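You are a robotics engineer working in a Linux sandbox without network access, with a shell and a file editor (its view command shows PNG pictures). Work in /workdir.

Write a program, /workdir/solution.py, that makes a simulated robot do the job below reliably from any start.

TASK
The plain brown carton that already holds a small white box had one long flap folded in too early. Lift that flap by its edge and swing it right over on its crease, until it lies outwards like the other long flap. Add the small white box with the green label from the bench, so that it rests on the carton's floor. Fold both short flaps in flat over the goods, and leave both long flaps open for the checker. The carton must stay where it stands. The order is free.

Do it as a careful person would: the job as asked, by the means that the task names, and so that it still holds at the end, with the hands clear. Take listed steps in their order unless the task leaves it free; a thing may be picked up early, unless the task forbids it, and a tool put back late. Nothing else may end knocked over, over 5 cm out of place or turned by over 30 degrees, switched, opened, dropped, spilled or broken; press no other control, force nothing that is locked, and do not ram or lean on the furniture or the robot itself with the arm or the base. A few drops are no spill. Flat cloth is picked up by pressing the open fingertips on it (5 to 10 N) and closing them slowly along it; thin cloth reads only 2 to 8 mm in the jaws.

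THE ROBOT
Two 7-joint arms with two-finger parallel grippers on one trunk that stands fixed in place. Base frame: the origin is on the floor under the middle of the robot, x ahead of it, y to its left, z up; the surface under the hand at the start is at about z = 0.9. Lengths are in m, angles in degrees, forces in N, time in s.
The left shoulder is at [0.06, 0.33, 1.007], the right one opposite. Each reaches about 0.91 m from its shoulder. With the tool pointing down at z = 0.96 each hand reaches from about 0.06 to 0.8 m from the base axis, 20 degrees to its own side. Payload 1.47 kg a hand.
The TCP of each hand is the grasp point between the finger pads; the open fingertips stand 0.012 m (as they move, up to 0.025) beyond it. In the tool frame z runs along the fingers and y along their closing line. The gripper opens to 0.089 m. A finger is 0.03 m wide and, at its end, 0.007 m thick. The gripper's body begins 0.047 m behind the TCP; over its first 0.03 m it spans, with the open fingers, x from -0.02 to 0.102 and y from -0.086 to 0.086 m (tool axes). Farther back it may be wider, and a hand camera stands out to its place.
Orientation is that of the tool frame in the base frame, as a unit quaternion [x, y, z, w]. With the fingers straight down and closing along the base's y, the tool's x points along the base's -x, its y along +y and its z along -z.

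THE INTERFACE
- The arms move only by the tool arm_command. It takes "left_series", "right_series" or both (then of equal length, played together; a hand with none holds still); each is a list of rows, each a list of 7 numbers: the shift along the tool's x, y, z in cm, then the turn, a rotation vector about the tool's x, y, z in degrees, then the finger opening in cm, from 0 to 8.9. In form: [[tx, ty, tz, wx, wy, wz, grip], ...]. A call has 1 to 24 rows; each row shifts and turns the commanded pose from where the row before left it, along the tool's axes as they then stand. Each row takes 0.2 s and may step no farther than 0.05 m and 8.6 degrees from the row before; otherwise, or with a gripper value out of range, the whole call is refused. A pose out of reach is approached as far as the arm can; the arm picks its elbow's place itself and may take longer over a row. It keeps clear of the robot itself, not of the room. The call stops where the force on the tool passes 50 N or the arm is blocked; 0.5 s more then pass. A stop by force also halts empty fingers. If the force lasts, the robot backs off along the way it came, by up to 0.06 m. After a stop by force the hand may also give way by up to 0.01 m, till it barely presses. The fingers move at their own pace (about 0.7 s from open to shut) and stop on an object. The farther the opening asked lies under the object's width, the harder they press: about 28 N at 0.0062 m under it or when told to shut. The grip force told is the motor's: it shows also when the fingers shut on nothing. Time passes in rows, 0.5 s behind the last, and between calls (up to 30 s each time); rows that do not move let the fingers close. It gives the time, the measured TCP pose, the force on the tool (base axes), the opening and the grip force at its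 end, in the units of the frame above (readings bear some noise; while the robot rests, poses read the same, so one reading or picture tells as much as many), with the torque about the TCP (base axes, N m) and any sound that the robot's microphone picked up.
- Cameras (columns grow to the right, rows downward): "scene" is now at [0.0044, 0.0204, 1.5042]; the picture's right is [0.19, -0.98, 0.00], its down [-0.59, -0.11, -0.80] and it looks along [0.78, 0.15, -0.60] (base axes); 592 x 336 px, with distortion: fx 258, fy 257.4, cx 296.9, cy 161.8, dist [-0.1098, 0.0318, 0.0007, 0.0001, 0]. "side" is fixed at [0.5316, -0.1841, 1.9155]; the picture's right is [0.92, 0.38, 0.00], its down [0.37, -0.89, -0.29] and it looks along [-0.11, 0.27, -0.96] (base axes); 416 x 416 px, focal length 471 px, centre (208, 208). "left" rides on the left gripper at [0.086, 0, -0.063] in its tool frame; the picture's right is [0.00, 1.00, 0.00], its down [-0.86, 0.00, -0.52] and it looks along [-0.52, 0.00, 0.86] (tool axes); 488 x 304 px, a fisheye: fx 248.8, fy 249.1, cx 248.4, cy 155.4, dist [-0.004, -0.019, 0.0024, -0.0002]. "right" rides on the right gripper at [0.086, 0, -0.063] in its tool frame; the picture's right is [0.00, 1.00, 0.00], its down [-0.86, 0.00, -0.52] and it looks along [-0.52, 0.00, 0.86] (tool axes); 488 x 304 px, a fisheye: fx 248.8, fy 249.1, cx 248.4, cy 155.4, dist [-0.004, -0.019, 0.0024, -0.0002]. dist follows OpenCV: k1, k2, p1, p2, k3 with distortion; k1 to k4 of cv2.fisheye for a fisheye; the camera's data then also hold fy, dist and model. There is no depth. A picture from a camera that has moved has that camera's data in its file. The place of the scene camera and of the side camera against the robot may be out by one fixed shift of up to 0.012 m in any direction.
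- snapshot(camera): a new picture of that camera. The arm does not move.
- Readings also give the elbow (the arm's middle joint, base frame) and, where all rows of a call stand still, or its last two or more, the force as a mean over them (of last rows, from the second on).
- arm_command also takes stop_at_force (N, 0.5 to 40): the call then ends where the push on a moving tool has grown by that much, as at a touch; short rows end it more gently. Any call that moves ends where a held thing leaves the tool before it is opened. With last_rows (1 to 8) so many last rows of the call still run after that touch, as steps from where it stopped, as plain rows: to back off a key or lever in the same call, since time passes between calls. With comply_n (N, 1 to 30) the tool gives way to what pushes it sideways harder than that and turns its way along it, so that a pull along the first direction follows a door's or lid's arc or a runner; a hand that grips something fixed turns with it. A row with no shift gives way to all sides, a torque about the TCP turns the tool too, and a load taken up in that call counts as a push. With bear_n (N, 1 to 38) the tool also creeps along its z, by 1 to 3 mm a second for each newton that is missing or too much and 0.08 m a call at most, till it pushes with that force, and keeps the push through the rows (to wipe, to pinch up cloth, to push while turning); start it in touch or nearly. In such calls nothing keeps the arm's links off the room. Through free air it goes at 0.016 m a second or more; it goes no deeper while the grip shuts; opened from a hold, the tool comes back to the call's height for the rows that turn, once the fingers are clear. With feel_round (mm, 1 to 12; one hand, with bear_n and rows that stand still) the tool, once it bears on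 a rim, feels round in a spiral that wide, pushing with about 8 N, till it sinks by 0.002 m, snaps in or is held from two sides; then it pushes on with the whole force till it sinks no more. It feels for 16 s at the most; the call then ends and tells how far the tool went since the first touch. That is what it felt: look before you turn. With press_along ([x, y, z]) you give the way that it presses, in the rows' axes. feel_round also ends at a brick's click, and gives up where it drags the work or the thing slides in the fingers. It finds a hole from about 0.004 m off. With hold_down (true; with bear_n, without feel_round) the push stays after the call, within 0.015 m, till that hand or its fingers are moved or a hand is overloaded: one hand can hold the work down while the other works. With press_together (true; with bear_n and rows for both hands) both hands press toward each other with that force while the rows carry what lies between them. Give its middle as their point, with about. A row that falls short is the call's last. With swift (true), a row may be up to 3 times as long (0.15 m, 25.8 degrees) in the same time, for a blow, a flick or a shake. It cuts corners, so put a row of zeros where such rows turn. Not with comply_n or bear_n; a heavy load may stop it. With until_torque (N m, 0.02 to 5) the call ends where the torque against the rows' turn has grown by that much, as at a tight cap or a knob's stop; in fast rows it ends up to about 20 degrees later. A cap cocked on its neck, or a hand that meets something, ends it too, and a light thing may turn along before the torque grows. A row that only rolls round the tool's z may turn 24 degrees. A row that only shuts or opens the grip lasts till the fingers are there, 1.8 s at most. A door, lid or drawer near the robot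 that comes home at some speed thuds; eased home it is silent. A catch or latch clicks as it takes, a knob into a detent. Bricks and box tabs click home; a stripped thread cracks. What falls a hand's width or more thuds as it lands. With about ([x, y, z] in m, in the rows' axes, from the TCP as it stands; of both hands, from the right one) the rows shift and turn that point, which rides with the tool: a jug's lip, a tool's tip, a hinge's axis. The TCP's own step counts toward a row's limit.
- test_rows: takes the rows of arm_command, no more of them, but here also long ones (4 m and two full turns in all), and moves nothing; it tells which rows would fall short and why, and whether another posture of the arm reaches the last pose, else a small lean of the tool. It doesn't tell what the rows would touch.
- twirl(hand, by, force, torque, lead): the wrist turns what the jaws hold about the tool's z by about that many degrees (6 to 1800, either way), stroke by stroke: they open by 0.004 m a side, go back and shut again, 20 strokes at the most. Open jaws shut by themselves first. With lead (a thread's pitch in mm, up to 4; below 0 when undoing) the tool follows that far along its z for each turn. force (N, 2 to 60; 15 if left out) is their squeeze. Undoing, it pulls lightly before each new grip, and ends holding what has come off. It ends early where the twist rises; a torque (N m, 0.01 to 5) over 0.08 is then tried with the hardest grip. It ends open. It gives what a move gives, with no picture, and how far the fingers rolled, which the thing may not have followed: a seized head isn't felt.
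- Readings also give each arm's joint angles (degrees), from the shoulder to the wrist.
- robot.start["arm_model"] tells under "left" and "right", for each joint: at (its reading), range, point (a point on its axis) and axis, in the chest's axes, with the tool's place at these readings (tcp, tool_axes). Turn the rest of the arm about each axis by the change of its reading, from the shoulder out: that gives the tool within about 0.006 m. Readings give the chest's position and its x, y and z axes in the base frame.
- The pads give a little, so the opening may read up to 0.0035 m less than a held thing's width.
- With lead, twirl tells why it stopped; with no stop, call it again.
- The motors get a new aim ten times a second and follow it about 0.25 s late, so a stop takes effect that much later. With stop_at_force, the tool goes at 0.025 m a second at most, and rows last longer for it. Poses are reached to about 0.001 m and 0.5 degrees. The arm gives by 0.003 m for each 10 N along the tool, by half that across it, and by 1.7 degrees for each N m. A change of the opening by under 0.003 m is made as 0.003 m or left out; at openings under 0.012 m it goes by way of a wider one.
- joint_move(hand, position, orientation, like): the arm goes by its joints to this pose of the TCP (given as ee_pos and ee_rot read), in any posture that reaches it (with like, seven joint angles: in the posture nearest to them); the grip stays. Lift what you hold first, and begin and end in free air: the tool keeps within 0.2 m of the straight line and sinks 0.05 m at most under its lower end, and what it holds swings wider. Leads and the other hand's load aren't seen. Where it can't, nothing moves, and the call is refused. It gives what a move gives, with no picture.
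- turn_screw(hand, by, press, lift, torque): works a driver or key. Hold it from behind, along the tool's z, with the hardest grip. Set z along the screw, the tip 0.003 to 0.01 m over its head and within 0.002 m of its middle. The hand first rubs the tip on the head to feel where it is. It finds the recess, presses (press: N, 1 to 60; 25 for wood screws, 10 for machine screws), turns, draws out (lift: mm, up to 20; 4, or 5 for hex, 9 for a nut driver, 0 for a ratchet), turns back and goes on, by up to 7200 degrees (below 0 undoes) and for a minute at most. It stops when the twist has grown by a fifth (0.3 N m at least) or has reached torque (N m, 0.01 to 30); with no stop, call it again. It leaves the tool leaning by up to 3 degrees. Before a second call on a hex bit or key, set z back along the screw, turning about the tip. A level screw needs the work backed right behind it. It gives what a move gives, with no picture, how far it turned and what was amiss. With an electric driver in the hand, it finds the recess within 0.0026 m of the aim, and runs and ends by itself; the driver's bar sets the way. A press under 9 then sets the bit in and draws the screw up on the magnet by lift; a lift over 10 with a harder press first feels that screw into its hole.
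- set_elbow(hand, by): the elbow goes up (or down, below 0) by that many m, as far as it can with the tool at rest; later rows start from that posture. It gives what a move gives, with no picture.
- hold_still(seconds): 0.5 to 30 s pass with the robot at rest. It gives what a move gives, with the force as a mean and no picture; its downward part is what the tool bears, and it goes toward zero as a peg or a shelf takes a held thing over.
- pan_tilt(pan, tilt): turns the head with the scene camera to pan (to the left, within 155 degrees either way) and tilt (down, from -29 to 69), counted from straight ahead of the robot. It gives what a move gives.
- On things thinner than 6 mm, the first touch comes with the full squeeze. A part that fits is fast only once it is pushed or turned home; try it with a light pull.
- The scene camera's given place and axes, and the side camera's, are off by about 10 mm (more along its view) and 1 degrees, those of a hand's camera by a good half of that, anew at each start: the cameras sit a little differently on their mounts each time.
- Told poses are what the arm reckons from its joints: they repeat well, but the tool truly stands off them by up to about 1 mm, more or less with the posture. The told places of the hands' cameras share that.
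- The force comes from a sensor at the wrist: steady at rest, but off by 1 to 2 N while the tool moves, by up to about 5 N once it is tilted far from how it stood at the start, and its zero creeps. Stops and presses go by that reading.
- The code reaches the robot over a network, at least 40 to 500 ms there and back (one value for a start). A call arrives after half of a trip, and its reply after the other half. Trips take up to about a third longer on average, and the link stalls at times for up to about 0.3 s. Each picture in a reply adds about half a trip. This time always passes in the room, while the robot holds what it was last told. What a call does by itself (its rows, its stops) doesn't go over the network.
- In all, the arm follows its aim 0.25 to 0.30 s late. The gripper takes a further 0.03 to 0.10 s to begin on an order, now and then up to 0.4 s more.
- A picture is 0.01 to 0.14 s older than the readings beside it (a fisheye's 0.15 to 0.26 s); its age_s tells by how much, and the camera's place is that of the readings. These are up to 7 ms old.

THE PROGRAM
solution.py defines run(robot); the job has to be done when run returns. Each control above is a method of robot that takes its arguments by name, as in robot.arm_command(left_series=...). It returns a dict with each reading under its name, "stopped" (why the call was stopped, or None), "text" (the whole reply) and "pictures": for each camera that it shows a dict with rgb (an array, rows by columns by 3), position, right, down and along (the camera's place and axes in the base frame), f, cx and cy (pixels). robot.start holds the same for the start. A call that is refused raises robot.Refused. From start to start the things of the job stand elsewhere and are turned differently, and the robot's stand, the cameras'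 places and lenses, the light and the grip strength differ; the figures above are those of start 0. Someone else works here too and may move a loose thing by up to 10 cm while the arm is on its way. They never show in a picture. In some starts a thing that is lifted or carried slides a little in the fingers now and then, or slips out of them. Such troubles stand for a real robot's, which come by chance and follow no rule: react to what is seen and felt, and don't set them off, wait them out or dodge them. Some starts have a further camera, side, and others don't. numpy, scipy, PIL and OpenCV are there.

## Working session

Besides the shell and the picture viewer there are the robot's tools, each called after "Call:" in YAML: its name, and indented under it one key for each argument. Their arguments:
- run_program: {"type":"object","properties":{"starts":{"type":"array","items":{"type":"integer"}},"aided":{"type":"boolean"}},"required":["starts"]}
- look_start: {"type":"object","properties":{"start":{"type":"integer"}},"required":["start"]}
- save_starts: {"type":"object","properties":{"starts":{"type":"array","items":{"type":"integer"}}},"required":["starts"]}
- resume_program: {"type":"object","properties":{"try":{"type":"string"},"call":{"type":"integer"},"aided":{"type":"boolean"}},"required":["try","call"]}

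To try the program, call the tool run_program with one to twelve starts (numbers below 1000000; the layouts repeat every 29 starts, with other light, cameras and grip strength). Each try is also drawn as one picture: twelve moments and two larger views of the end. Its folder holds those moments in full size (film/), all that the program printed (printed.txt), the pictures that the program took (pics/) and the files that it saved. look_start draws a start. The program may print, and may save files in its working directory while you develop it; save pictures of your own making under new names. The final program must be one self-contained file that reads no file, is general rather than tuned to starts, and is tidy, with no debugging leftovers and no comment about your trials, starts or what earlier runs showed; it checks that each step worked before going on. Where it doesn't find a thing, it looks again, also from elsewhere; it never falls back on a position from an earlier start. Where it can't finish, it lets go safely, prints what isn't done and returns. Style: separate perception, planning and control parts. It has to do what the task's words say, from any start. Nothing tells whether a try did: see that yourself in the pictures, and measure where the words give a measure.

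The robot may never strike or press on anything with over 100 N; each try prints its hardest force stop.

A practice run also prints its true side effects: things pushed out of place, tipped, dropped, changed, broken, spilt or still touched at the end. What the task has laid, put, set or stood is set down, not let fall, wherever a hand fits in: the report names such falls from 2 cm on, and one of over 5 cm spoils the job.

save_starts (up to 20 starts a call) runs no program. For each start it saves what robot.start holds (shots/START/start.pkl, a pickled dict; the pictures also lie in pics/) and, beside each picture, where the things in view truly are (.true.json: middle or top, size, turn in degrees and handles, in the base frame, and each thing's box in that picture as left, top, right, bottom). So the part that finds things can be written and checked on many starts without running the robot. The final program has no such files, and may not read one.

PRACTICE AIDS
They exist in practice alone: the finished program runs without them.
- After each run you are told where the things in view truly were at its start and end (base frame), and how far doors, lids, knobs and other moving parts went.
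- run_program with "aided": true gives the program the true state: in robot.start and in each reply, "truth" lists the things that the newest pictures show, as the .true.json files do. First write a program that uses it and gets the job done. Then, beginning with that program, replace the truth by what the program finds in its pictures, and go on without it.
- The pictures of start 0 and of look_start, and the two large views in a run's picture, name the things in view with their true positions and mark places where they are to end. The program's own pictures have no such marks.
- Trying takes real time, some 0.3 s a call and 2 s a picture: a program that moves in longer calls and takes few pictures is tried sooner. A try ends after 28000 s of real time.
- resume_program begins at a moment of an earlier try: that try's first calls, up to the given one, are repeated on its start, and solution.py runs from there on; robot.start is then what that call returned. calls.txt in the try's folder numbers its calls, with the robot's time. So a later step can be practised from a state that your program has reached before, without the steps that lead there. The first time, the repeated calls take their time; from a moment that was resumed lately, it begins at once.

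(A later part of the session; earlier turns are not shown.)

```bash
cd /workdir && cat src/a_geometry.py src/b_fit.py
```

```text
"""Open the carton's folded-in long flap, add the small white box, fold the short flaps.

Parts: shapes (carton, boxes and hand as cuboids), perception (fitting these shapes to
pictures), planning (grips, paths and flap strokes), control (the arms) and the job itself.
Lengths are in m and angles in degrees; places are in the base frame.
"""
from contextlib import suppress
from dataclasses import dataclass, replace
from functools import cached_property, lru_cache
from itertools import islice, product

import cv2
import numpy as np
from scipy import ndimage
from scipy.spatial.transform import Rotation, Slerp

# ----------------------------------------------------------------------------- shapes

UP = np.array([0.0, 0.0, 1.0])
BENCH_Z = 0.9
CARD = 0.004                                # thickness of the card
CARTON_HALF = np.array([0.085, 0.12])       # across and along the carton, outside
RIM = 0.106
FLAP_LENGTH = 0.0808
BOX_SIZE = (0.09, 0.065, 0.05)              # the box to add
BOX_STANCES = (BOX_SIZE, (0.05, 0.065, 0.09), (0.09, 0.05, 0.065))      # flat, on its end, on its side
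GOODS_SIZE = (0.1, 0.07, 0.06)              # the box that is in the carton already

# Flap name: (way inwards in the carton's axes, crease from the middle, crease height, half width)
FLAPS = {
    "front": (np.array([1.0, 0.0, 0.0]), 0.083, 0.108, 0.1185),
    "back": (np.array([-1.0, 0.0, 0.0]), 0.083, 0.108, 0.1185),
    "left": (np.array([0.0, -1.0, 0.0]), 0.118, 0.103, 0.0783),
    "right": (np.array([0.0, 1.0, 0.0]), 0.118, 0.103, 0.0783),
}
LONG_FLAPS, SHORT_FLAPS = ("front", "back"), ("left", "right")

SHOULDERS = {"left": np.array([0.06, 0.33, 1.007]), "right": np.array([0.06, -0.33, 1.007])}
WRIST = np.array([0.0, 0.0, -0.247])        # where the last two joints' axes are nearest, in the tool frame
UPPER_ARM, FOREARM = 0.293, 0.35
WRIST_OFFSET = 0.076                        # between the last two joints' axes
WIDEST = 0.089                              # the gripper's opening


def turn(axis, degrees):
    return Rotation.from_rotvec(np.radians(degrees) * np.eye(3)["xyz".index(axis)]).as_matrix()


def heading(vector):
    return np.degrees(np.arctan2(vector[1], vector[0]))


def norm(vectors):
    return np.sqrt(np.einsum("...i,...i", vectors, vectors))


@dataclass
class Pose:
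    place: np.ndarray
    axes: np.ndarray

    def to_base(self, points):
        return self.place + np.asarray(points) @ self.axes.T

    def to_local(self, points):
        return (np.asarray(points) - self.place) @ self.axes

    def shifted(self, shift):
        return replace(self, place=self.place + shift)

    def backed(self, by):
        return self.shifted(-by * self.axes[:, 2])

    def turned(self, turning):
        """Turned about its own axes."""
        return replace(self, axes=self.axes @ turning)

    def angle_to(self, other):
        return np.degrees(Rotation.from_matrix(self.axes.T @ other.axes).magnitude())

    def carry(self, local):
        """A pose or block given in this pose's frame, in the base frame."""
        return replace(local, place=self.to_base(local.place), axes=self.axes @ local.axes)

    def relative(self, other):
        """A pose or block of the base frame, in this pose's frame."""
        return replace(other, place=self.to_local(other.place), axes=self.axes.T @ other.axes)


@dataclass
class Block(Pose):
    half: np.ndarray

    @classmethod
    def between(cls, low, high):
        low, high = np.array(low, float), np.array(high, float)
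        return cls((low + high) / 2, np.eye(3), np.abs(high - low) / 2)

    @classmethod
    def beam(cls, start, end, half_width, half_thickness):
        along = (end - start) / norm(end - start)
        across = np.cross(along, (1, 0, 0)) / norm(along[1:])
        return cls((start + end) / 2, np.column_stack([np.cross(across, along), across, along]),
                   np.array([half_width, half_thickness, norm(end - start) / 2]))

    def grown(self, by):
        return replace(self, half=self.half + by)

    def corners(self):
        return self.to_base(self.half * np.array(list(product((-1, 1), repeat=3))))

    def coordinates(self, points):
        """As to_local, but in three rows, which is faster for many points."""
        return self.axes.T @ points.reshape(-1, 3).T - (self.place @ self.axes)[:, None]

    def distance(self, points):
        """Signed distance of points from the surface."""
        over = np.abs(self.coordinates(points)) - self.half[:, None]
        return (np.linalg.norm(np.maximum(over, 0), axis=0) + np.minimum(over.max(0), 0)).reshape(points.shape[:-1])

    def hides(self, eye, points):
        """Whether the lines of sight from eye pass through the block before they end at points."""
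        start = self.coordinates(eye)
        pace = 1 / (self.coordinates(points) - start + 1e-12)
        middle, spread = -start * pace, self.half[:, None] * np.abs(pace)
        enter, leave = (middle - spread).max(0), (middle + spread).min(0)
        return ((enter < leave) & (enter < 1) & (leave > 0)).reshape(points.shape[:-1])

    def surface(self, spacing):
        """Points on the surface, edges and corners included."""
        ticks = [np.linspace(-1, 1, int(np.ceil(2 * h / spacing)) + 1) for h in self.half]
        grid = np.stack(np.meshgrid(*ticks), -1).reshape(-1, 3)
        return self.to_base(grid[np.abs(grid).max(1) == 1] * self.half)


@dataclass
class Carton:
    """Its frame lies on the bench, x across the carton and away from the robot.

    A flap's angle is 0 where it lies flat inwards and 180 where it lies flat outwards.
    """
    place: np.ndarray
    yaw: float
    angles: dict

    @property
    def pose(self):
        return Pose(self.place, turn("z", self.yaw))

    def flap_frame(self, name, angle):
        """At the crease's middle: x to the flap's edge, z the way that it opens."""
        inwards, offset, height, _ = FLAPS[name]
        cos, sin = np.cos(np.radians(angle)), np.sin(np.radians(angle))
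        axes = np.column_stack([cos * inwards + sin * UP, np.cross(UP, inwards), cos * UP - sin * inwards])
        return self.pose.carry(Pose(height * UP - offset * inwards, axes))

    def flap(self, name):
        width = FLAPS[name][3]
        sheet = Block.between((0, -width, -CARD / 2), (FLAP_LENGTH, width, CARD / 2))
        return self.flap_frame(name, self.angles[name]).carry(sheet)

    def walls(self):
        (x, y), pose, low = CARTON_HALF, self.pose, FLAPS["left"][2] - CARD / 2
        walls = [Block.between((s * x, -y, 0), (s * (x - CARD), y, RIM)) for s in (-1, 1)]
        walls += [Block.between((-x, s * y, 0), (x, s * (y - CARD), low)) for s in (-1, 1)]
        return [pose.carry(wall) for wall in walls]

    def blocks(self):
        return [self.flap(name) for name in FLAPS] + self.walls()

    def contains(self, points, margin=0.0):
        return np.all(np.abs(self.pose.to_local(points)[..., :2]) < CARTON_HALF + margin, axis=-1)


def standing_box(x, y, floor, yaw, size):
    return Block(np.array([x, y, floor + size[2] / 2]), turn("z", yaw), np.array(size) / 2)


def lies_flat(box):
    return box.half.argmin() == 2


def restanced(box):
    """The same box with its axes named as in BOX_STANCES: z is the one that points upwards most."""
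    upper = np.abs(box.axes[2]).argmax()
    stance = min(BOX_STANCES, key=lambda size: abs(size[2] - 2 * box.half[upper]))
    x, z = box.axes[:, np.abs(2 * box.half - stance[0]).argmin()], box.axes[:, upper] * np.sign(box.axes[2, upper])
    return Block(box.place, np.column_stack([x, np.cross(z, x), z]), np.array(stance) / 2)


def tool_axes(yaw, lean=0.0, roll=0.0):
    """Fingers down, at yaw 0 with the camera on the robot's side; lean swings them to the camera's side."""
    return turn("z", yaw) @ np.diag([-1.0, 1.0, -1.0]) @ turn("y", lean) @ turn("x", roll)


def fingertip_reach(opening):
    """How far the fingertips stand beyond the TCP: they swing on links."""
    return np.sqrt(0.055 ** 2 - (opening / 2 - 0.009) ** 2) - 0.03


def finger_blocks(opening):
    """Both fingers with their links, in the tool frame."""
    pad, tip = opening / 2, fingertip_reach(opening)
    knuckle = [np.interp(opening, (0, 0.065, WIDEST), track)
               for track in ((0.048, 0.075, 0.0825), (-0.037, -0.056, -0.067))]
    blocks = []
    for mirror in np.array([(1, 1, 1), (1, -1, 1)]):
        joints = mirror * np.array([(0, pad + 0.011, tip - 0.04), (0, pad + 0.03, tip - 0.061),
                                    (0, *knuckle), (0, 0.041, -0.088)])
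        blocks += [Block.between(mirror * (-0.015, pad, tip), mirror * (0.015, pad + 0.007, tip - 0.014)),
                   Block.between(mirror * (-0.015, pad, tip - 0.014), mirror * (0.015, pad + 0.015, tip - 0.045))]
        blocks += [Block.beam(start, end, half_width, 0.005)
                   for start, end, half_width in zip(joints, joints[1:], (0.012, 0.007, 0.007))]
    return blocks


HAND_BODY = [Block.between((-0.022, -0.052, -0.047), (0.022, 0.052, -0.08)),
             Block.between((-0.038, -0.05, -0.08), (0.038, 0.05, -0.2)),
             Block.between((-0.056, -0.017, -0.075), (-0.03, 0.017, -0.125)),
             Block.between((0.066, -0.017, -0.05), (0.108, 0.017, -0.1)),
             Block.between((0.038, -0.008, -0.085), (0.08, 0.008, -0.125))]


@lru_cache
def hand_points(opening):
    return np.vstack([block.surface(0.01) for block in finger_blocks(opening)]
                     + [block.surface(0.018) for block in HAND_BODY])


# ----------------------------------------------------------------------------- perception

MOUNT_SPREAD = {"scene": np.array([0.01] * 3 + [0.015] * 3),
                "left": np.array([0.004] * 3 + [0.007] * 3),
                "right": np.array([0.004] * 3 + [0.007] * 3)}
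FAINT_EDGE, CLEAR_EDGE = 0.02, 0.08         # change of colour per pixel, relative to the brightness
CLOSE_UP = 1300                             # pixels per m from which the label's band may pass for a box's edge


class View:
    """One picture with its camera. mounts holds each camera's shift and turn on its mount."""

    def __init__(self, name, picture, mounts, robot_blocks):
        self.name, self.picture, self.mounts, self.robot_blocks = name, picture, mounts, robot_blocks
        self.rgb = cv2.GaussianBlur(picture["rgb"].astype(np.float32), (0, 0), 0.7)
        self.told = Pose(np.array(picture["position"], float),
                         np.column_stack([picture["right"], picture["down"], picture["along"]]))

    def camera(self, mount=None):
        mount = self.mounts[self.name] if mount is None else mount
        return self.told.carry(Pose(mount[:3], Rotation.from_rotvec(mount[3:]).as_matrix()))

    def project(self, points, mount=None):
        picture = self.picture
        x, y, z = np.moveaxis(self.camera(mount).to_local(points), -1, 0)
        k = picture.get("dist", np.zeros(5))
        if picture.get("model") == "fisheye":
            radius = np.hypot(x, y) + 1e-9
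            angle = np.arctan2(radius, z)
            sq = np.minimum(angle, 1.5) ** 2
            scale = angle * (1 + sq * (k[0] + sq * (k[1] + sq * (k[2] + sq * k[3])))) / radius
            x, y = x * scale, y * scale
        else:
            x, y = x / np.maximum(z, 1e-3), y / np.maximum(z, 1e-3)
            sq = np.minimum(x * x + y * y, 2.5)
            scale = 1 + sq * (k[0] + sq * (k[1] + sq * k[4]))
            x, y = (x * scale + 2 * k[2] * x * y + k[3] * (sq + 2 * x * x),
                    y * scale + 2 * k[3] * x * y + k[2] * (sq + 2 * y * y))
        return np.stack([picture["cx"] + picture["f"] * x,
                         picture["cy"] + picture.get("fy", picture["f"]) * y], -1)

    def project_edges(self, points, tangents):
        """The points' pixels, and the edges' directions there."""
        pixels = self.project(points)
        ways = self.project(points + 0.002 * tangents) - pixels
        return pixels, ways / (norm(ways)[..., None] + 1e-9)

    def framed(self, pixels, border=3):
        """Whether pixels lie in the picture, clear of a fisheye's dark corners."""
        size = np.array(self.rgb.shape[1::-1])
        inside = np.all((pixels > border) & (pixels < size - 1 - border), axis=-1)
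        if self.picture.get("model") == "fisheye":
            inside &= norm(pixels - size / 2) < 0.52 * size[0]
        return inside

    def sees(self, points, blocks=()):
        eye = self.camera().place
        seen = self.framed(self.project(points))
        for block in list(blocks) + self.robot_blocks:
            seen &= ~block.hides(eye, points)
        return seen

    @cached_property
    def colours(self):
        """Masks of the colours that matter, judged against the bench's wood in the same picture."""
        red, green, blue = np.moveaxis(np.log(self.rgb + 8), -1, 0)
        tone = np.stack([red - blue, red - green, green], -1)
        woody = tone[(np.abs(tone[..., 0] - 0.7) < 0.3) & (np.abs(tone[..., 1] - 0.23) < 0.16)]
        if len(woody) < 500:
            woody = np.array([[0.67, 0.24, 5.0]])
        wood = np.median(woody[woody[:, 2] >= np.percentile(woody[:, 2], 50)], axis=0)
        warmth, redness, light = np.moveaxis(tone - wood, -1, 0)
        masks = {"wood": (warmth > -0.2) & (warmth < 0.35) & (np.abs(redness - 0.02) < 0.11) & (light > -0.8),
                 "card": (np.abs(warmth + 0.07) < 0.22) & (np.abs(redness - 0.02) < 0.1) & (light < -0.15),
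                 "white": (np.abs(warmth + 0.52) < 0.26) & (np.abs(redness + 0.17) < 0.14) & (light > -1.1),
                 "green": (redness < -0.25) & (np.abs(warmth - redness + 0.36) < 0.18) & (light > -1.3)}
        masks["white"] |= masks["green"]
        masks["print"] = ndimage.binary_erosion(ndimage.binary_closing(masks["white"], iterations=2), iterations=3)
        band = ndimage.binary_opening(ndimage.binary_closing(masks["green"], iterations=4), iterations=4)
        masks["band"] = ndimage.binary_dilation(band, iterations=4)
        return {name: mask.astype(np.float32) for name, mask in masks.items()}

    @cached_property
    def edge_field(self):
        """The blurred direction of edges, as cosine and sine of twice their angle."""
        level = norm(self.rgb)[..., None] + 40
        down, right = (part / level for part in np.gradient(self.rgb, axis=(0, 1)))
        field = np.stack([np.sum(down * down - right * right, -1), -2 * np.sum(down * right, -1)], -1)
        field /= norm(field)[..., None] + (2 * FAINT_EDGE) ** 2
        return cv2.GaussianBlur(field.astype(np.float32), (0, 0), 2.0)

    def shows(self, colour, points):
        return sample(self.colours[colour], self.project(points))

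    def sweep(self, blocks, shifts, spacing):
        """For each shift of the blocks, roughly how well their silhouettes lie on edges."""
        total, count = np.zeros(len(shifts)), np.zeros(len(shifts))
        for block in blocks:
            local, ways, signs = edge_points(block, spacing)
            rows, columns = np.nonzero(faces_shown(block, signs, self.camera().place - shifts) == 1)
            pixels, ways = self.project_edges(block.to_base(local)[columns] + shifts[rows],
                                              (ways @ block.axes.T)[columns])
            doubled = np.stack([ways[:, 0] ** 2 - ways[:, 1] ** 2, 2 * ways[:, 0] * ways[:, 1]], -1)
            total += np.bincount(rows, np.sum(sample(self.edge_field, pixels) * doubled, -1)
                                 * self.framed(pixels), len(shifts))
            count += np.bincount(rows, minlength=len(shifts))
        return total / np.maximum(count, 1)


def sample(image, pixels):
    """Values of an image at pixels (any shape by 2), linearly interpolated."""
    flat = pixels.reshape(-1, 2).astype(np.float32)
    padded = np.pad(flat, ((0, 1024 - len(flat) % 1024), (0, 0))).reshape(-1, 1024, 2)
    values = cv2.remap(image, padded, None, cv2.INTER_LINEAR, borderMode=cv2.BORDER_REPLICATE)
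    return values.reshape(-1, *image.shape[2:])[:len(flat)].reshape(*pixels.shape[:-1], *image.shape[2:])


def edge_points(block, spacing):
    """Points on a block's edges in its own frame, the edges' directions, and the faces that meet there."""
    local, ways, signs = [], [], []
    for along, first, second in product(np.flatnonzero(block.half > CARD), (-1, 1), (-1, 1)):
        count = max(2, int(2 * block.half[along] / spacing))
        ticks = ((np.arange(count) + 0.5) / count * 2 - 1) * 0.95
        way, sign = np.zeros((count, 3)), np.zeros((count, 3))
        way[:, along], sign[:, (along + 1) % 3], sign[:, (along + 2) % 3] = 1, first, second
        local.append((sign + ticks[:, None] * way) * block.half)
        ways.append(way)
        signs.append(sign)
    return np.vstack(local), np.vstack(ways), np.vstack(signs)


def faces_shown(block, signs, eyes):
    """How many of each edge's two faces are turned to the eye. With one, it is on the silhouette."""
    return np.sum(signs * block.to_local(eyes)[..., None, :] > block.half, axis=-1)


@dataclass
class Outline:
    """Points on the edges that some blocks show in a view, each in its own block's frame."""
    view: View
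    owner: np.ndarray
    local: np.ndarray
    points: np.ndarray
    tangents: np.ndarray
    outer: np.ndarray                       # whether it is on the silhouette

    @classmethod
    def of(cls, view, blocks, screens=(), spacing=0.008, flaps=False):
        """screens may hide edges. Of flaps only the silhouette counts, and not the crease at -x."""
        eye = view.camera().place
        parts = []
        for index, block in enumerate(blocks):
            local, ways, signs = edge_points(block, spacing)
            faces = faces_shown(block, signs, eye)
            keep = (faces == 1) & (signs[:, 0] >= 0) if flaps else faces > 0
            parts.append((np.full(keep.sum(), index), local[keep], block.to_base(local[keep]),
                          ways[keep] @ block.axes.T, faces[keep] == 1))
        fields = [np.concatenate(part) for part in zip(*parts)]
        keep = view.sees(fields[2], [block.grown(-0.0005) for block in blocks] + list(screens))
        return cls(view, *(field[keep] for field in fields))

    @property
    def zoom(self):
        """Pixels per m at each point."""
        return self.view.picture["f"] / norm(self.points - self.view.camera().place)

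    def placed(self, blocks):
        places, axes = np.array([b.place for b in blocks]), np.array([b.axes for b in blocks])
        return places[self.owner] + np.einsum("nij,nj->ni", axes[self.owner], self.local)

    def match(self, search):
        """For each point the picture's edge within search (m): pixel, normal, miss (px), contrast."""
        pixels, ways = self.view.project_edges(self.points, self.tangents)
        normals = np.stack([-ways[:, 1], ways[:, 0]], -1)
        span = np.maximum(2.0, search * self.zoom)
        steps = np.arange(-np.ceil(span.max()) - 2, np.ceil(span.max()) + 3)
        line = pixels[:, None] + steps[:, None] * normals[:, None]
        profile = sum(sample(self.view.rgb, line + t * ways[:, None]) for t in (-1.5, 0, 1.5)) / 3
        contrast = norm(profile[:, 2:] - profile[:, :-2]) / 2 / (norm(profile[:, 1:-1]) + 40)
        before, peak, after, steps = contrast[:, :-2], contrast[:, 1:-1], contrast[:, 2:], steps[2:-2]
        merit = np.minimum(peak, 2 * CLEAR_EDGE) * np.exp(-(steps / span[:, None]) ** 2)
        merit *= (peak >= before) & (peak > after) & (np.abs(steps) <= span[:, None])
        for colour, doubt in (("print", 0.8), ("band", self.zoom[:, None] > CLOSE_UP)):
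            merit *= 1 - doubt * sample(self.view.colours[colour], line[:, 2:-2])
        best = (np.arange(len(merit)), merit.argmax(1))
        bend = np.maximum(2 * peak[best] - before[best] - after[best], 1e-6)
        miss = steps[best[1]] + np.clip((after[best] - before[best]) / (2 * bend), -0.5, 0.5)
        return pixels + miss[:, None] * normals, normals, miss, peak[best] * (merit[best] > 0)

    def support(self, slack=0.0015):
        """For each point, from 0 to 1, how well an edge in the picture bears it out."""
        if not len(self.points):
            return np.zeros(0)
        _, _, miss, contrast = self.match(2 * slack)
        allowed = np.maximum(1.2, slack * self.zoom)
        return np.clip(contrast / FAINT_EDGE - 0.5, 0, 1) * np.exp(-(miss / allowed) ** 2 / 2)


def fit_edges(shape, start, spread, views, searches, calibrate=False):
    """Fits a shape's parameters, and with calibrate also the cameras' mounts, to the edges in views.

    shape(parameters) gives the blocks and the options of Outline.of; spread says how far each
    parameter may lie from start; searches is the falling series of distances to look for edges.
    """
    names = sorted({view.name for view in views}) if calibrate else []
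    mounts, count = views[0].mounts, len(start)
    prior = np.concatenate([start] + [np.zeros(6) for _ in names])
    spread = np.concatenate([spread] + [MOUNT_SPREAD[name] for name in names])
    state = np.concatenate([start] + [mounts[name] for name in names])

    def mount_of(name, values):
        return values[count:].reshape(-1, 6)[names.index(name)] if calibrate else None

    for search in searches:
        blocks, options = shape(state[:count])
        outlines = [o for o in (Outline.of(view, blocks, **options) for view in views) if len(o.points)]
        if not outlines:
            break
        targets, normals, _, contrast = (np.concatenate(part) for part in zip(*(o.match(search) for o in outlines)))
        scale = np.maximum(0.7, 0.3 * search * np.concatenate([o.zoom for o in outlines]))

        def misses(values):
            moved = shape(values[:count])[0]
            pixels = np.vstack([o.view.project(o.placed(moved), mount_of(o.view.name, values)) for o in outlines])
            return np.sum((pixels - targets) * normals, axis=1)

        miss = misses(state)
        slopes = np.column_stack([(misses(state + 0.01 * nudge) - miss) / 0.01 for nudge in np.diag(spread)])
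        trust = np.clip((contrast - FAINT_EDGE / 2) / CLEAR_EDGE, 0, 1) / scale ** 2
        step = np.zeros(len(state))
        for softness in (3, 2, 1.5, 1, 1):
            weighted = slopes.T * trust / (1 + ((miss + slopes @ step) / (softness * scale)) ** 2) ** 2
            step = -np.linalg.solve(weighted @ slopes + np.eye(len(state)),
                                    weighted @ miss + (state - prior) / spread)
        state = state + step * spread
        for name in names:
            mounts[name] = mount_of(name, state).copy()
    return state[:count]
```

```bash
cd /workdir && cat src/c_find.py src/e_control.py
```

```text
WIDE_SEARCH = (0.025, 0.02, 0.015, 0.01, 0.007, 0.005, 0.003, 0.003)
NEAR_SEARCH = (0.008, 0.005, 0.003, 0.003)
SURE, LIKELY, POSSIBLE = 0.8, 0.6, 0.3      # levels of support


def grid(xs, ys, step, z=0.0):
    """Points on a level rectangle."""
    x, y = np.meshgrid(np.arange(xs[0], xs[1], step), np.arange(ys[0], ys[1], step), indexing="ij")
    return np.stack([x, y, np.full_like(x, z)], -1)


def distinct(scored, count, apart):
    """The best things of a list of (score, thing), each more than apart from the better ones."""
    kept = []
    for _, thing in sorted(scored, key=lambda pair: -pair[0]):
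        if len(kept) < count and all(norm(thing.place - other.place) > apart for other in kept):
            kept.append(thing)
    return kept


def carton_support(views, carton):
    """From 0 to 1, how well the views bear the carton out."""
    flaps = [carton.flap(name) for name in FLAPS]
    support = np.concatenate([Outline.of(view, flaps, carton.walls(), flaps=True).support() for view in views])
    return support.sum() / max(len(support), 40)


def fit_carton(carton, views, searches, calibrate=False):
    def unpack(values):
        return Carton(np.array([values[0], values[1], BENCH_Z]), values[2], dict(zip(FLAPS, values[3:])))

    def shape(values):
        moved = unpack(values)
        return [moved.flap(name) for name in FLAPS], dict(screens=moved.walls(), flaps=True)

    start = np.array([*carton.place[:2], carton.yaw] + [carton.angles[name] for name in FLAPS])
    return unpack(fit_edges(shape, start, [0.02, 0.02, 5, 4, 4, 4, 4], views, searches, calibrate))


def read_flaps(carton, views):
    """The carton with each flap at the angle whose edges the views show best."""
    for name in FLAPS:
        others = [carton.flap(other) for other in FLAPS if other != name] + carton.walls()

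        def merit(angle):
            flap = replace(carton, angles={name: angle}).flap(name)
            return sum(np.sum(Outline.of(view, [flap], others, 0.012, flaps=True).support(0.002) - 0.45)
                       for view in views)

        best = max([carton.angles[name], *np.arange(0, 191, 3.0)], key=merit)
        carton = replace(carton, angles={**carton.angles, name: best})
    return carton


def find_carton(views, angle_sets):
    """Searches the bench for a carton whose flaps stand about as in one of angle_sets."""
    places = grid((0.3, 0.85), (-0.55, 0.55), 0.012).reshape(-1, 3)
    scored = []
    for yaw, angles in product(np.arange(-42, 43, 7.0), angle_sets):
        carton = Carton(BENCH_Z * UP, yaw, angles)
        flaps = [carton.flap(name) for name in FLAPS]
        spots = np.vstack([flap.to_base([(0, s * 0.7 * flap.half[1], 0) for s in (-1, 0, 1)]) for flap in flaps])
        brown = sum(view.shows("card", places[:, None] + spots).mean(1) for view in views)
        likely = np.argsort(-brown)[:200]
        scores = brown[likely] * sum(view.sweep(flaps, places[likely], 0.03) for view in views)
        scored += [(scores[k], replace(carton, place=carton.place + places[likely[k]]))
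                   for k in np.argsort(-scores)[:3]]
    mounts, results = views[0].mounts, []
    before = dict(mounts)
    for guess in distinct(scored, 4, 0.02):
        carton = fit_carton(guess, views, WIDE_SEARCH, calibrate=True)
        results.append((carton_support(views, carton), carton))
        mounts.update(before)
    return max(results, key=lambda pair: pair[0])


# How far a box may lie from a guess: shifts along its own axes, then turns about them (radians)
STANDING = np.array([0.02, 0.02, 0.001, 1e-4, 1e-4, 0.2])
STEADY = np.array([0.004, 0.002, 0.004, 0.01, 0.01, 0.01])
TWISTING = np.array([0.006, 0.006, 0.006, 0.1, 0.05, 0.02])
SLIDING = np.array([0.015, 0.002, 0.015, 0.02, 0.3, 0.02])
LOOSE = np.array([0.015, 0.015, 0.015, 0.3, 0.3, 0.3])
ROUNDING = 0.0005                           # its rounded edges make a box look this much smaller all round


def nudged(box, by):
    return box.shifted(box.axes @ by[:3]).turned(Rotation.from_rotvec(by[3:]).as_matrix())


def top_points(box):
    """Points on the face that is turned upwards most, clear of its edges."""
    upper = np.abs(box.axes[2]).argmax()
    sheet = replace(box, half=(box.half - 0.006) * (np.arange(3) != upper))
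    return sheet.surface(0.01) + box.axes[:, upper] * np.copysign(box.half[upper], box.axes[2, upper])


def box_support(views, box, screens):
    """From 0 to 1, how well the views bear out a white box: its edges, and the colour of its top."""
    edges, weights, white = [], [], []
    top = top_points(box)
    for view in views:
        outline = Outline.of(view, [box], screens, 0.005)
        beyond = box.to_base(outline.local * (1 + 0.006 / box.half))
        edges.append(outline.support() * (1 - 0.4 * outline.outer * view.shows("white", beyond)))
        weights.append(np.where(outline.outer, 1.0, 0.4))
        sight = view.camera().place - top
        white.append(view.shows("white", top[view.sees(top, screens) & (sight[:, 2] > 0.45 * norm(sight))]))
    edges, weights, white = np.concatenate(edges), np.concatenate(weights), np.concatenate(white)
    return edges @ weights / max(weights.sum(), 30) * min(1.0, (white.sum() + 1) / (len(white) + 1) / 0.85)


def explained(view, box, screens):
    """The length of the box's edges that the view bears out, less the length that it doesn't (px)."""
    outline = Outline.of(view, [box.grown(-ROUNDING)], screens, 0.0015)
    _, once = np.unique(view.project(outline.points) // 6, axis=0, return_index=True)
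    return 5 * np.sum(2 * outline.support()[once] - 1)


def label_of(view, box, screens):
    """For each point of the box's skin, whether the view shows green there."""
    skin = box.surface(0.002)
    return (view.shows("green", skin) > 0.5) & view.sees(skin, list(screens) + [box.grown(-0.001)])


def lid_behind(views, box, screens):
    """A box on its end, with its x pointing from its lid to its bottom: the green band lies nearer to the lid."""
    skin = box.surface(0.002)
    ahead = sum(box.to_local(skin[label_of(view, box, screens)])[:, 0].sum() for view in views)
    return box.turned(turn("z", 180)) if ahead > 0 else box


def fit_box(guess, views, screens, freedom):
    """The box near a guess that the views show: its support, and the box."""
    shown = guess.grown(-ROUNDING)
    nudge = fit_edges(lambda values: ([nudged(shown, values)], dict(screens=screens, spacing=0.005)),
                      np.zeros(6), freedom, views, np.minimum((0.012,) + NEAR_SEARCH, freedom[0]))
    return box_support(views, nudged(shown, nudge), screens), nudged(guess, nudge * (freedom > 0.001))


def track_box(known, views, screens, freedom):
    """Like fit_box, but where the fit is poor it starts again from all round the known pose."""
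    best = fit_box(known, views, screens, freedom)
    if best[0] > SURE:
        return best
    guesses = [nudged(known, sign * step) for step in np.diag(freedom)[freedom > 0.01] for sign in (-1, -0.5, 0.5, 1)]
    return max([best] + [fit_box(guess, views, screens, freedom) for guess in guesses], key=lambda pair: pair[0])


def find_held(known, label, pads, view, screens, freedom):
    """The box between the pads (a point). It may have slid and pivoted there since its label was noted."""
    def likeness(box):
        green = label_of(view, box, screens)
        return 2 * np.sum(green & label) / (green.sum() + label.sum() + 20)

    support, steady = fit_box(known, [view], screens, freedom)
    if support > SURE:
        return steady
    guesses = [nudged(known, np.array([x, 0, z, 0, np.radians(pitch), 0])) for x, z, pitch
               in product(np.arange(-0.048, 0.05, 0.016), (0.012, 0, -0.012, -0.024), (0, -22, 22, -45, 45))]
    fits = [fit_box(guess, [view], screens, np.maximum(freedom, SLIDING))
            for guess in guesses if guess.distance(pads) < 0.02]
    options = [steady] + [box for its_support, box in fits if its_support > POSSIBLE and box.distance(pads) < 0.02]
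    lead = max(50, 1000 * (support - 0.5))
    return max(options, key=lambda box: explained(view, box, screens) + 600 * likeness(box) + lead * (box is steady))


def find_boxes(views, places, sizes, screens):
    """Searches for white boxes that stand on places: (support, box) for each, the best first."""
    found = []
    for size in sizes:
        top = places + (size[2] - 0.01) * UP
        likely = places[sum(view.sees(top, screens) * (view.shows("white", top) - 0.4) for view in views) > 0.3]
        scored = []
        for yaw in np.arange(0, 180, 12.0) if len(likely) else ():
            box = standing_box(0, 0, 0, yaw, size)
            spots = likely[:, None] + box.grown(-0.01).corners()
            scores = sum(view.sweep([box], likely, 0.02) * view.shows("white", spots).mean(1) for view in views)
            scored += [(scores[k], box.shifted(likely[k])) for k in np.argsort(-scores)[:25]]
        guesses = distinct(scored, 3, 0.01) + distinct(scored, 5, 0.06)[1:]
        found += [fit_box(guess, views, screens, STANDING) for guess in guesses]
    return sorted(found, key=lambda pair: -pair[0])


def find_box(views, places, screens):
    """The likeliest box to add on places, whichever way up it stands or leans: its support, and the box."""
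    found = find_boxes(views, places, BOX_STANCES, screens)
    if not found:
        return 0.0, None
    if found[0][0] < SURE:
        loose = [track_box(guess, views, screens, LOOSE) for _, guess in found[:3]]
        found += [(support - 0.1, box) for support, box in loose if can_lean(box, screens)]
    support, box = max(found, key=lambda pair: pair[0])
    return support, restanced(box)


def can_lean(box, blocks):
    """Whether the box is tilted, and sticks neither in the bench nor in the blocks."""
    skin = box.surface(0.01)
    depth = max(BENCH_Z - skin[:, 2].min(), *(-block.distance(skin).min() for block in blocks))
    return np.abs(box.axes[2]).max() < np.cos(np.radians(7)) and depth < 0.005


class Bench:
    """The bench top and the things on it, the carton and the box left out.

    Space counts as taken unless some view shows bare wood through it.
    """
    CELL = 0.006

    def __init__(self, views, carton, box=None):
        self.floor = grid((0.1, 0.9), (-0.7, 0.8), self.CELL, BENCH_Z)
        screens = carton.blocks()
        seen = np.array([view.sees(self.floor, screens) for view in views])
        wood = np.sum(seen & [view.shows("wood", self.floor) > 0.9 for view in views], axis=0)
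        labels = ndimage.label(ndimage.binary_opening((wood >= 2) & (wood >= 0.7 * seen.sum(0)), iterations=3))[0]
        surest = np.argwhere((labels > 0) & (np.bincount(labels.ravel())[labels] > 300))
        top = np.zeros(labels.shape, np.uint8)
        cv2.fillConvexPoly(top, cv2.convexHull(surest[:, ::-1].astype(np.int32)), 1)
        self.inland = self.CELL * ndimage.distance_transform_edt(top)

        behind_edge = np.logical_or.accumulate(self.inland > 0.015, axis=0)
        feet = behind_edge & (wood == 0) & seen.any(0) & ~carton.contains(self.floor, 0.015)
        feet = ndimage.binary_dilation(ndimage.binary_opening(feet), iterations=2)
        taken = np.repeat(feet[..., None], 45, axis=2)
        points = self.floor[0, 0] + self.CELL * np.argwhere(taken)
        left = np.flatnonzero(~carton.contains(points, 0.015) & (box is None or box.distance(points) > 0.015))
        for view in views:
            clear = view.shows("wood", points[left]) > 0.9
            if box is not None:
                eye = view.camera().place
                clear |= (box.hides(eye, eye + 9 * (points[left] - eye)) & ~box.hides(eye, points[left])
                          & (view.shows("white", points[left]) > 0.1))
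            clear[clear] = view.sees(points[left[clear]], screens)
            left = left[~clear]
        taken[taken] = np.isin(np.arange(len(points)), left)
        borne = ndimage.maximum_filter1d(taken, 7, axis=2, mode="constant", cval=True, origin=3)
        self.gaps = self.CELL * ndimage.distance_transform_edt(~(taken & np.logical_and.accumulate(borne, axis=2)))

    def distance(self, points):
        """From the nearest thing on the bench."""
        cells = np.moveaxis((points - self.floor[0, 0]) / self.CELL, -1, 0)
        return ndimage.map_coordinates(self.gaps, cells, order=1, cval=1.0) - self.CELL / 2


# ----------------------------------------------------------------------------- control

class Setback(Exception):
    """A step that didn't work."""


class Rig:
    """The robot's arms, head and cameras."""

    def __init__(self, robot):
        self.robot, self.readings = robot, robot.start
        self.openings = {side: min(WIDEST, self.width(side)) for side in SHOULDERS}
        self.mounts = {name: np.zeros(6) for name in MOUNT_SPREAD}

    def tool(self, side):
        return Pose(np.array(self.readings[side + "_ee_pos"]),
                    Rotation.from_quat(self.readings[side + "_ee_rot"]).as_matrix())

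    def width(self, side):
        return self.readings[side + "_width"]

    def grips(self, side):
        return self.width(side) > self.openings[side] + 0.005

    def call(self, control, **arguments):
        try:
            self.readings = control(**arguments)
        except self.robot.Refused as refusal:
            raise Setback(f"the robot refused a call: {refusal}") from refusal

    def command(self, side, moves, **options):
        rows = [[float(value) for value in (*move, 100 * self.openings[side])] for move in moves]
        self.call(self.robot.arm_command, **{side + "_series": rows}, **options)

    def keep_elbow_up(self, side):
        """The robot lets the elbow sink as the hand moves about, and the forearm with it."""
        if self.readings[side + "_elbow"][2] < highest_elbow(side, self.tool(side)) - 0.04:
            self.call(self.robot.set_elbow, hand=side, by=0.3)

    def follow(self, side, path, step=0.035, **options):
        """Moves the hand through the poses of path, and tells whether it got to the last one unhindered."""
        poses = [self.tool(side)]
        for goal in path:
            start = poses[-1]
            spin = Rotation.from_matrix(start.axes.T @ goal.axes).as_rotvec()
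            count = int(max(norm(goal.place - start.place) / step, start.angle_to(goal) / 7.5)) + 1
            for share in np.arange(1, count + 1) / count:
                shift, turning = share * (goal.place - start.place), Rotation.from_rotvec(share * spin).as_matrix()
                poses.append(start.shifted(shift).turned(turning))
        rows = 24 if options else 12
        for first in range(1, len(poses), rows):
            part = [self.tool(side)] + poses[first:first + rows]
            steps = [before.relative(after) for before, after in zip(part, part[1:])]
            self.command(side, [(*100 * step.place, *Rotation.from_matrix(step.axes).as_rotvec(degrees=True))
                                for step in steps], **options)
            tool = self.tool(side)
            if self.readings["stopped"] or norm(tool.place - part[-1].place) > 0.008 or tool.angle_to(part[-1]) > 4:
                return False
            if not options:
                self.keep_elbow_up(side)
        return True

    def feel(self, side, goal, step=0.004):
        """Moves slowly to goal and stops at a touch; tells whether it got there untouched."""
        return self.follow(side, [goal], step, stop_at_force=4.5)

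    def set_opening(self, side, opening):
        if abs(opening - self.openings[side]) > 0.001:
            self.openings[side] = opening
            self.command(side, [np.zeros(6)])

    def unwind_shoulder(self, side):
        """With the upper arm near upright, the first and third joints wind up against each other."""
        first, _, third, *others = self.readings[side + "_joint angles"]
        if abs(third) > 45:
            with suppress(Setback):
                self.call(self.robot.joint_move, hand=side, position=self.readings[side + "_ee_pos"],
                          orientation=self.readings[side + "_ee_rot"], like=[first + third, 0, 0, *others])

    def unwind_wrist(self, side):
        """Turns the hand away from the nearer end of its last joint's range."""
        model = self.robot.start["arm_model"][side]
        way = -np.sign(model["at"][6] * np.dot(model["axis"][6], model["tool_axes"][2]))
        self.command(side, [(0, 0, 0, 0, 0, 8 * way)] * 3)

    def aim_head(self, pan, tilt):
        self.call(self.robot.pan_tilt, pan=pan, tilt=tilt)

    def hiding_blocks(self, camera):
        """The parts of the robot that may stand in a camera's way."""
        blocks = []
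        for side, shoulder in SHOULDERS.items():
            tool = self.tool(side)
            if side == camera:
                gap = self.width(side) + 0.013 * self.grips(side)       # a held thing shows right up to the pads
                blocks += [tool.carry(block).grown(0.004) for block in finger_blocks(gap)]
            else:
                joints = [shoulder, np.array(self.readings[side + "_elbow"]), tool.to_base(WRIST), tool.place]
                blocks += [Block.beam(start, end, 0.06, 0.06) for start, end in zip(joints, joints[1:])]
        return blocks

    def look(self, *cameras):
        self.call(self.robot.hold_still, seconds=0.5)
        return [View(camera, self.robot.snapshot(camera=camera)["pictures"][camera], self.mounts,
                     self.hiding_blocks(camera)) for camera in cameras]
```

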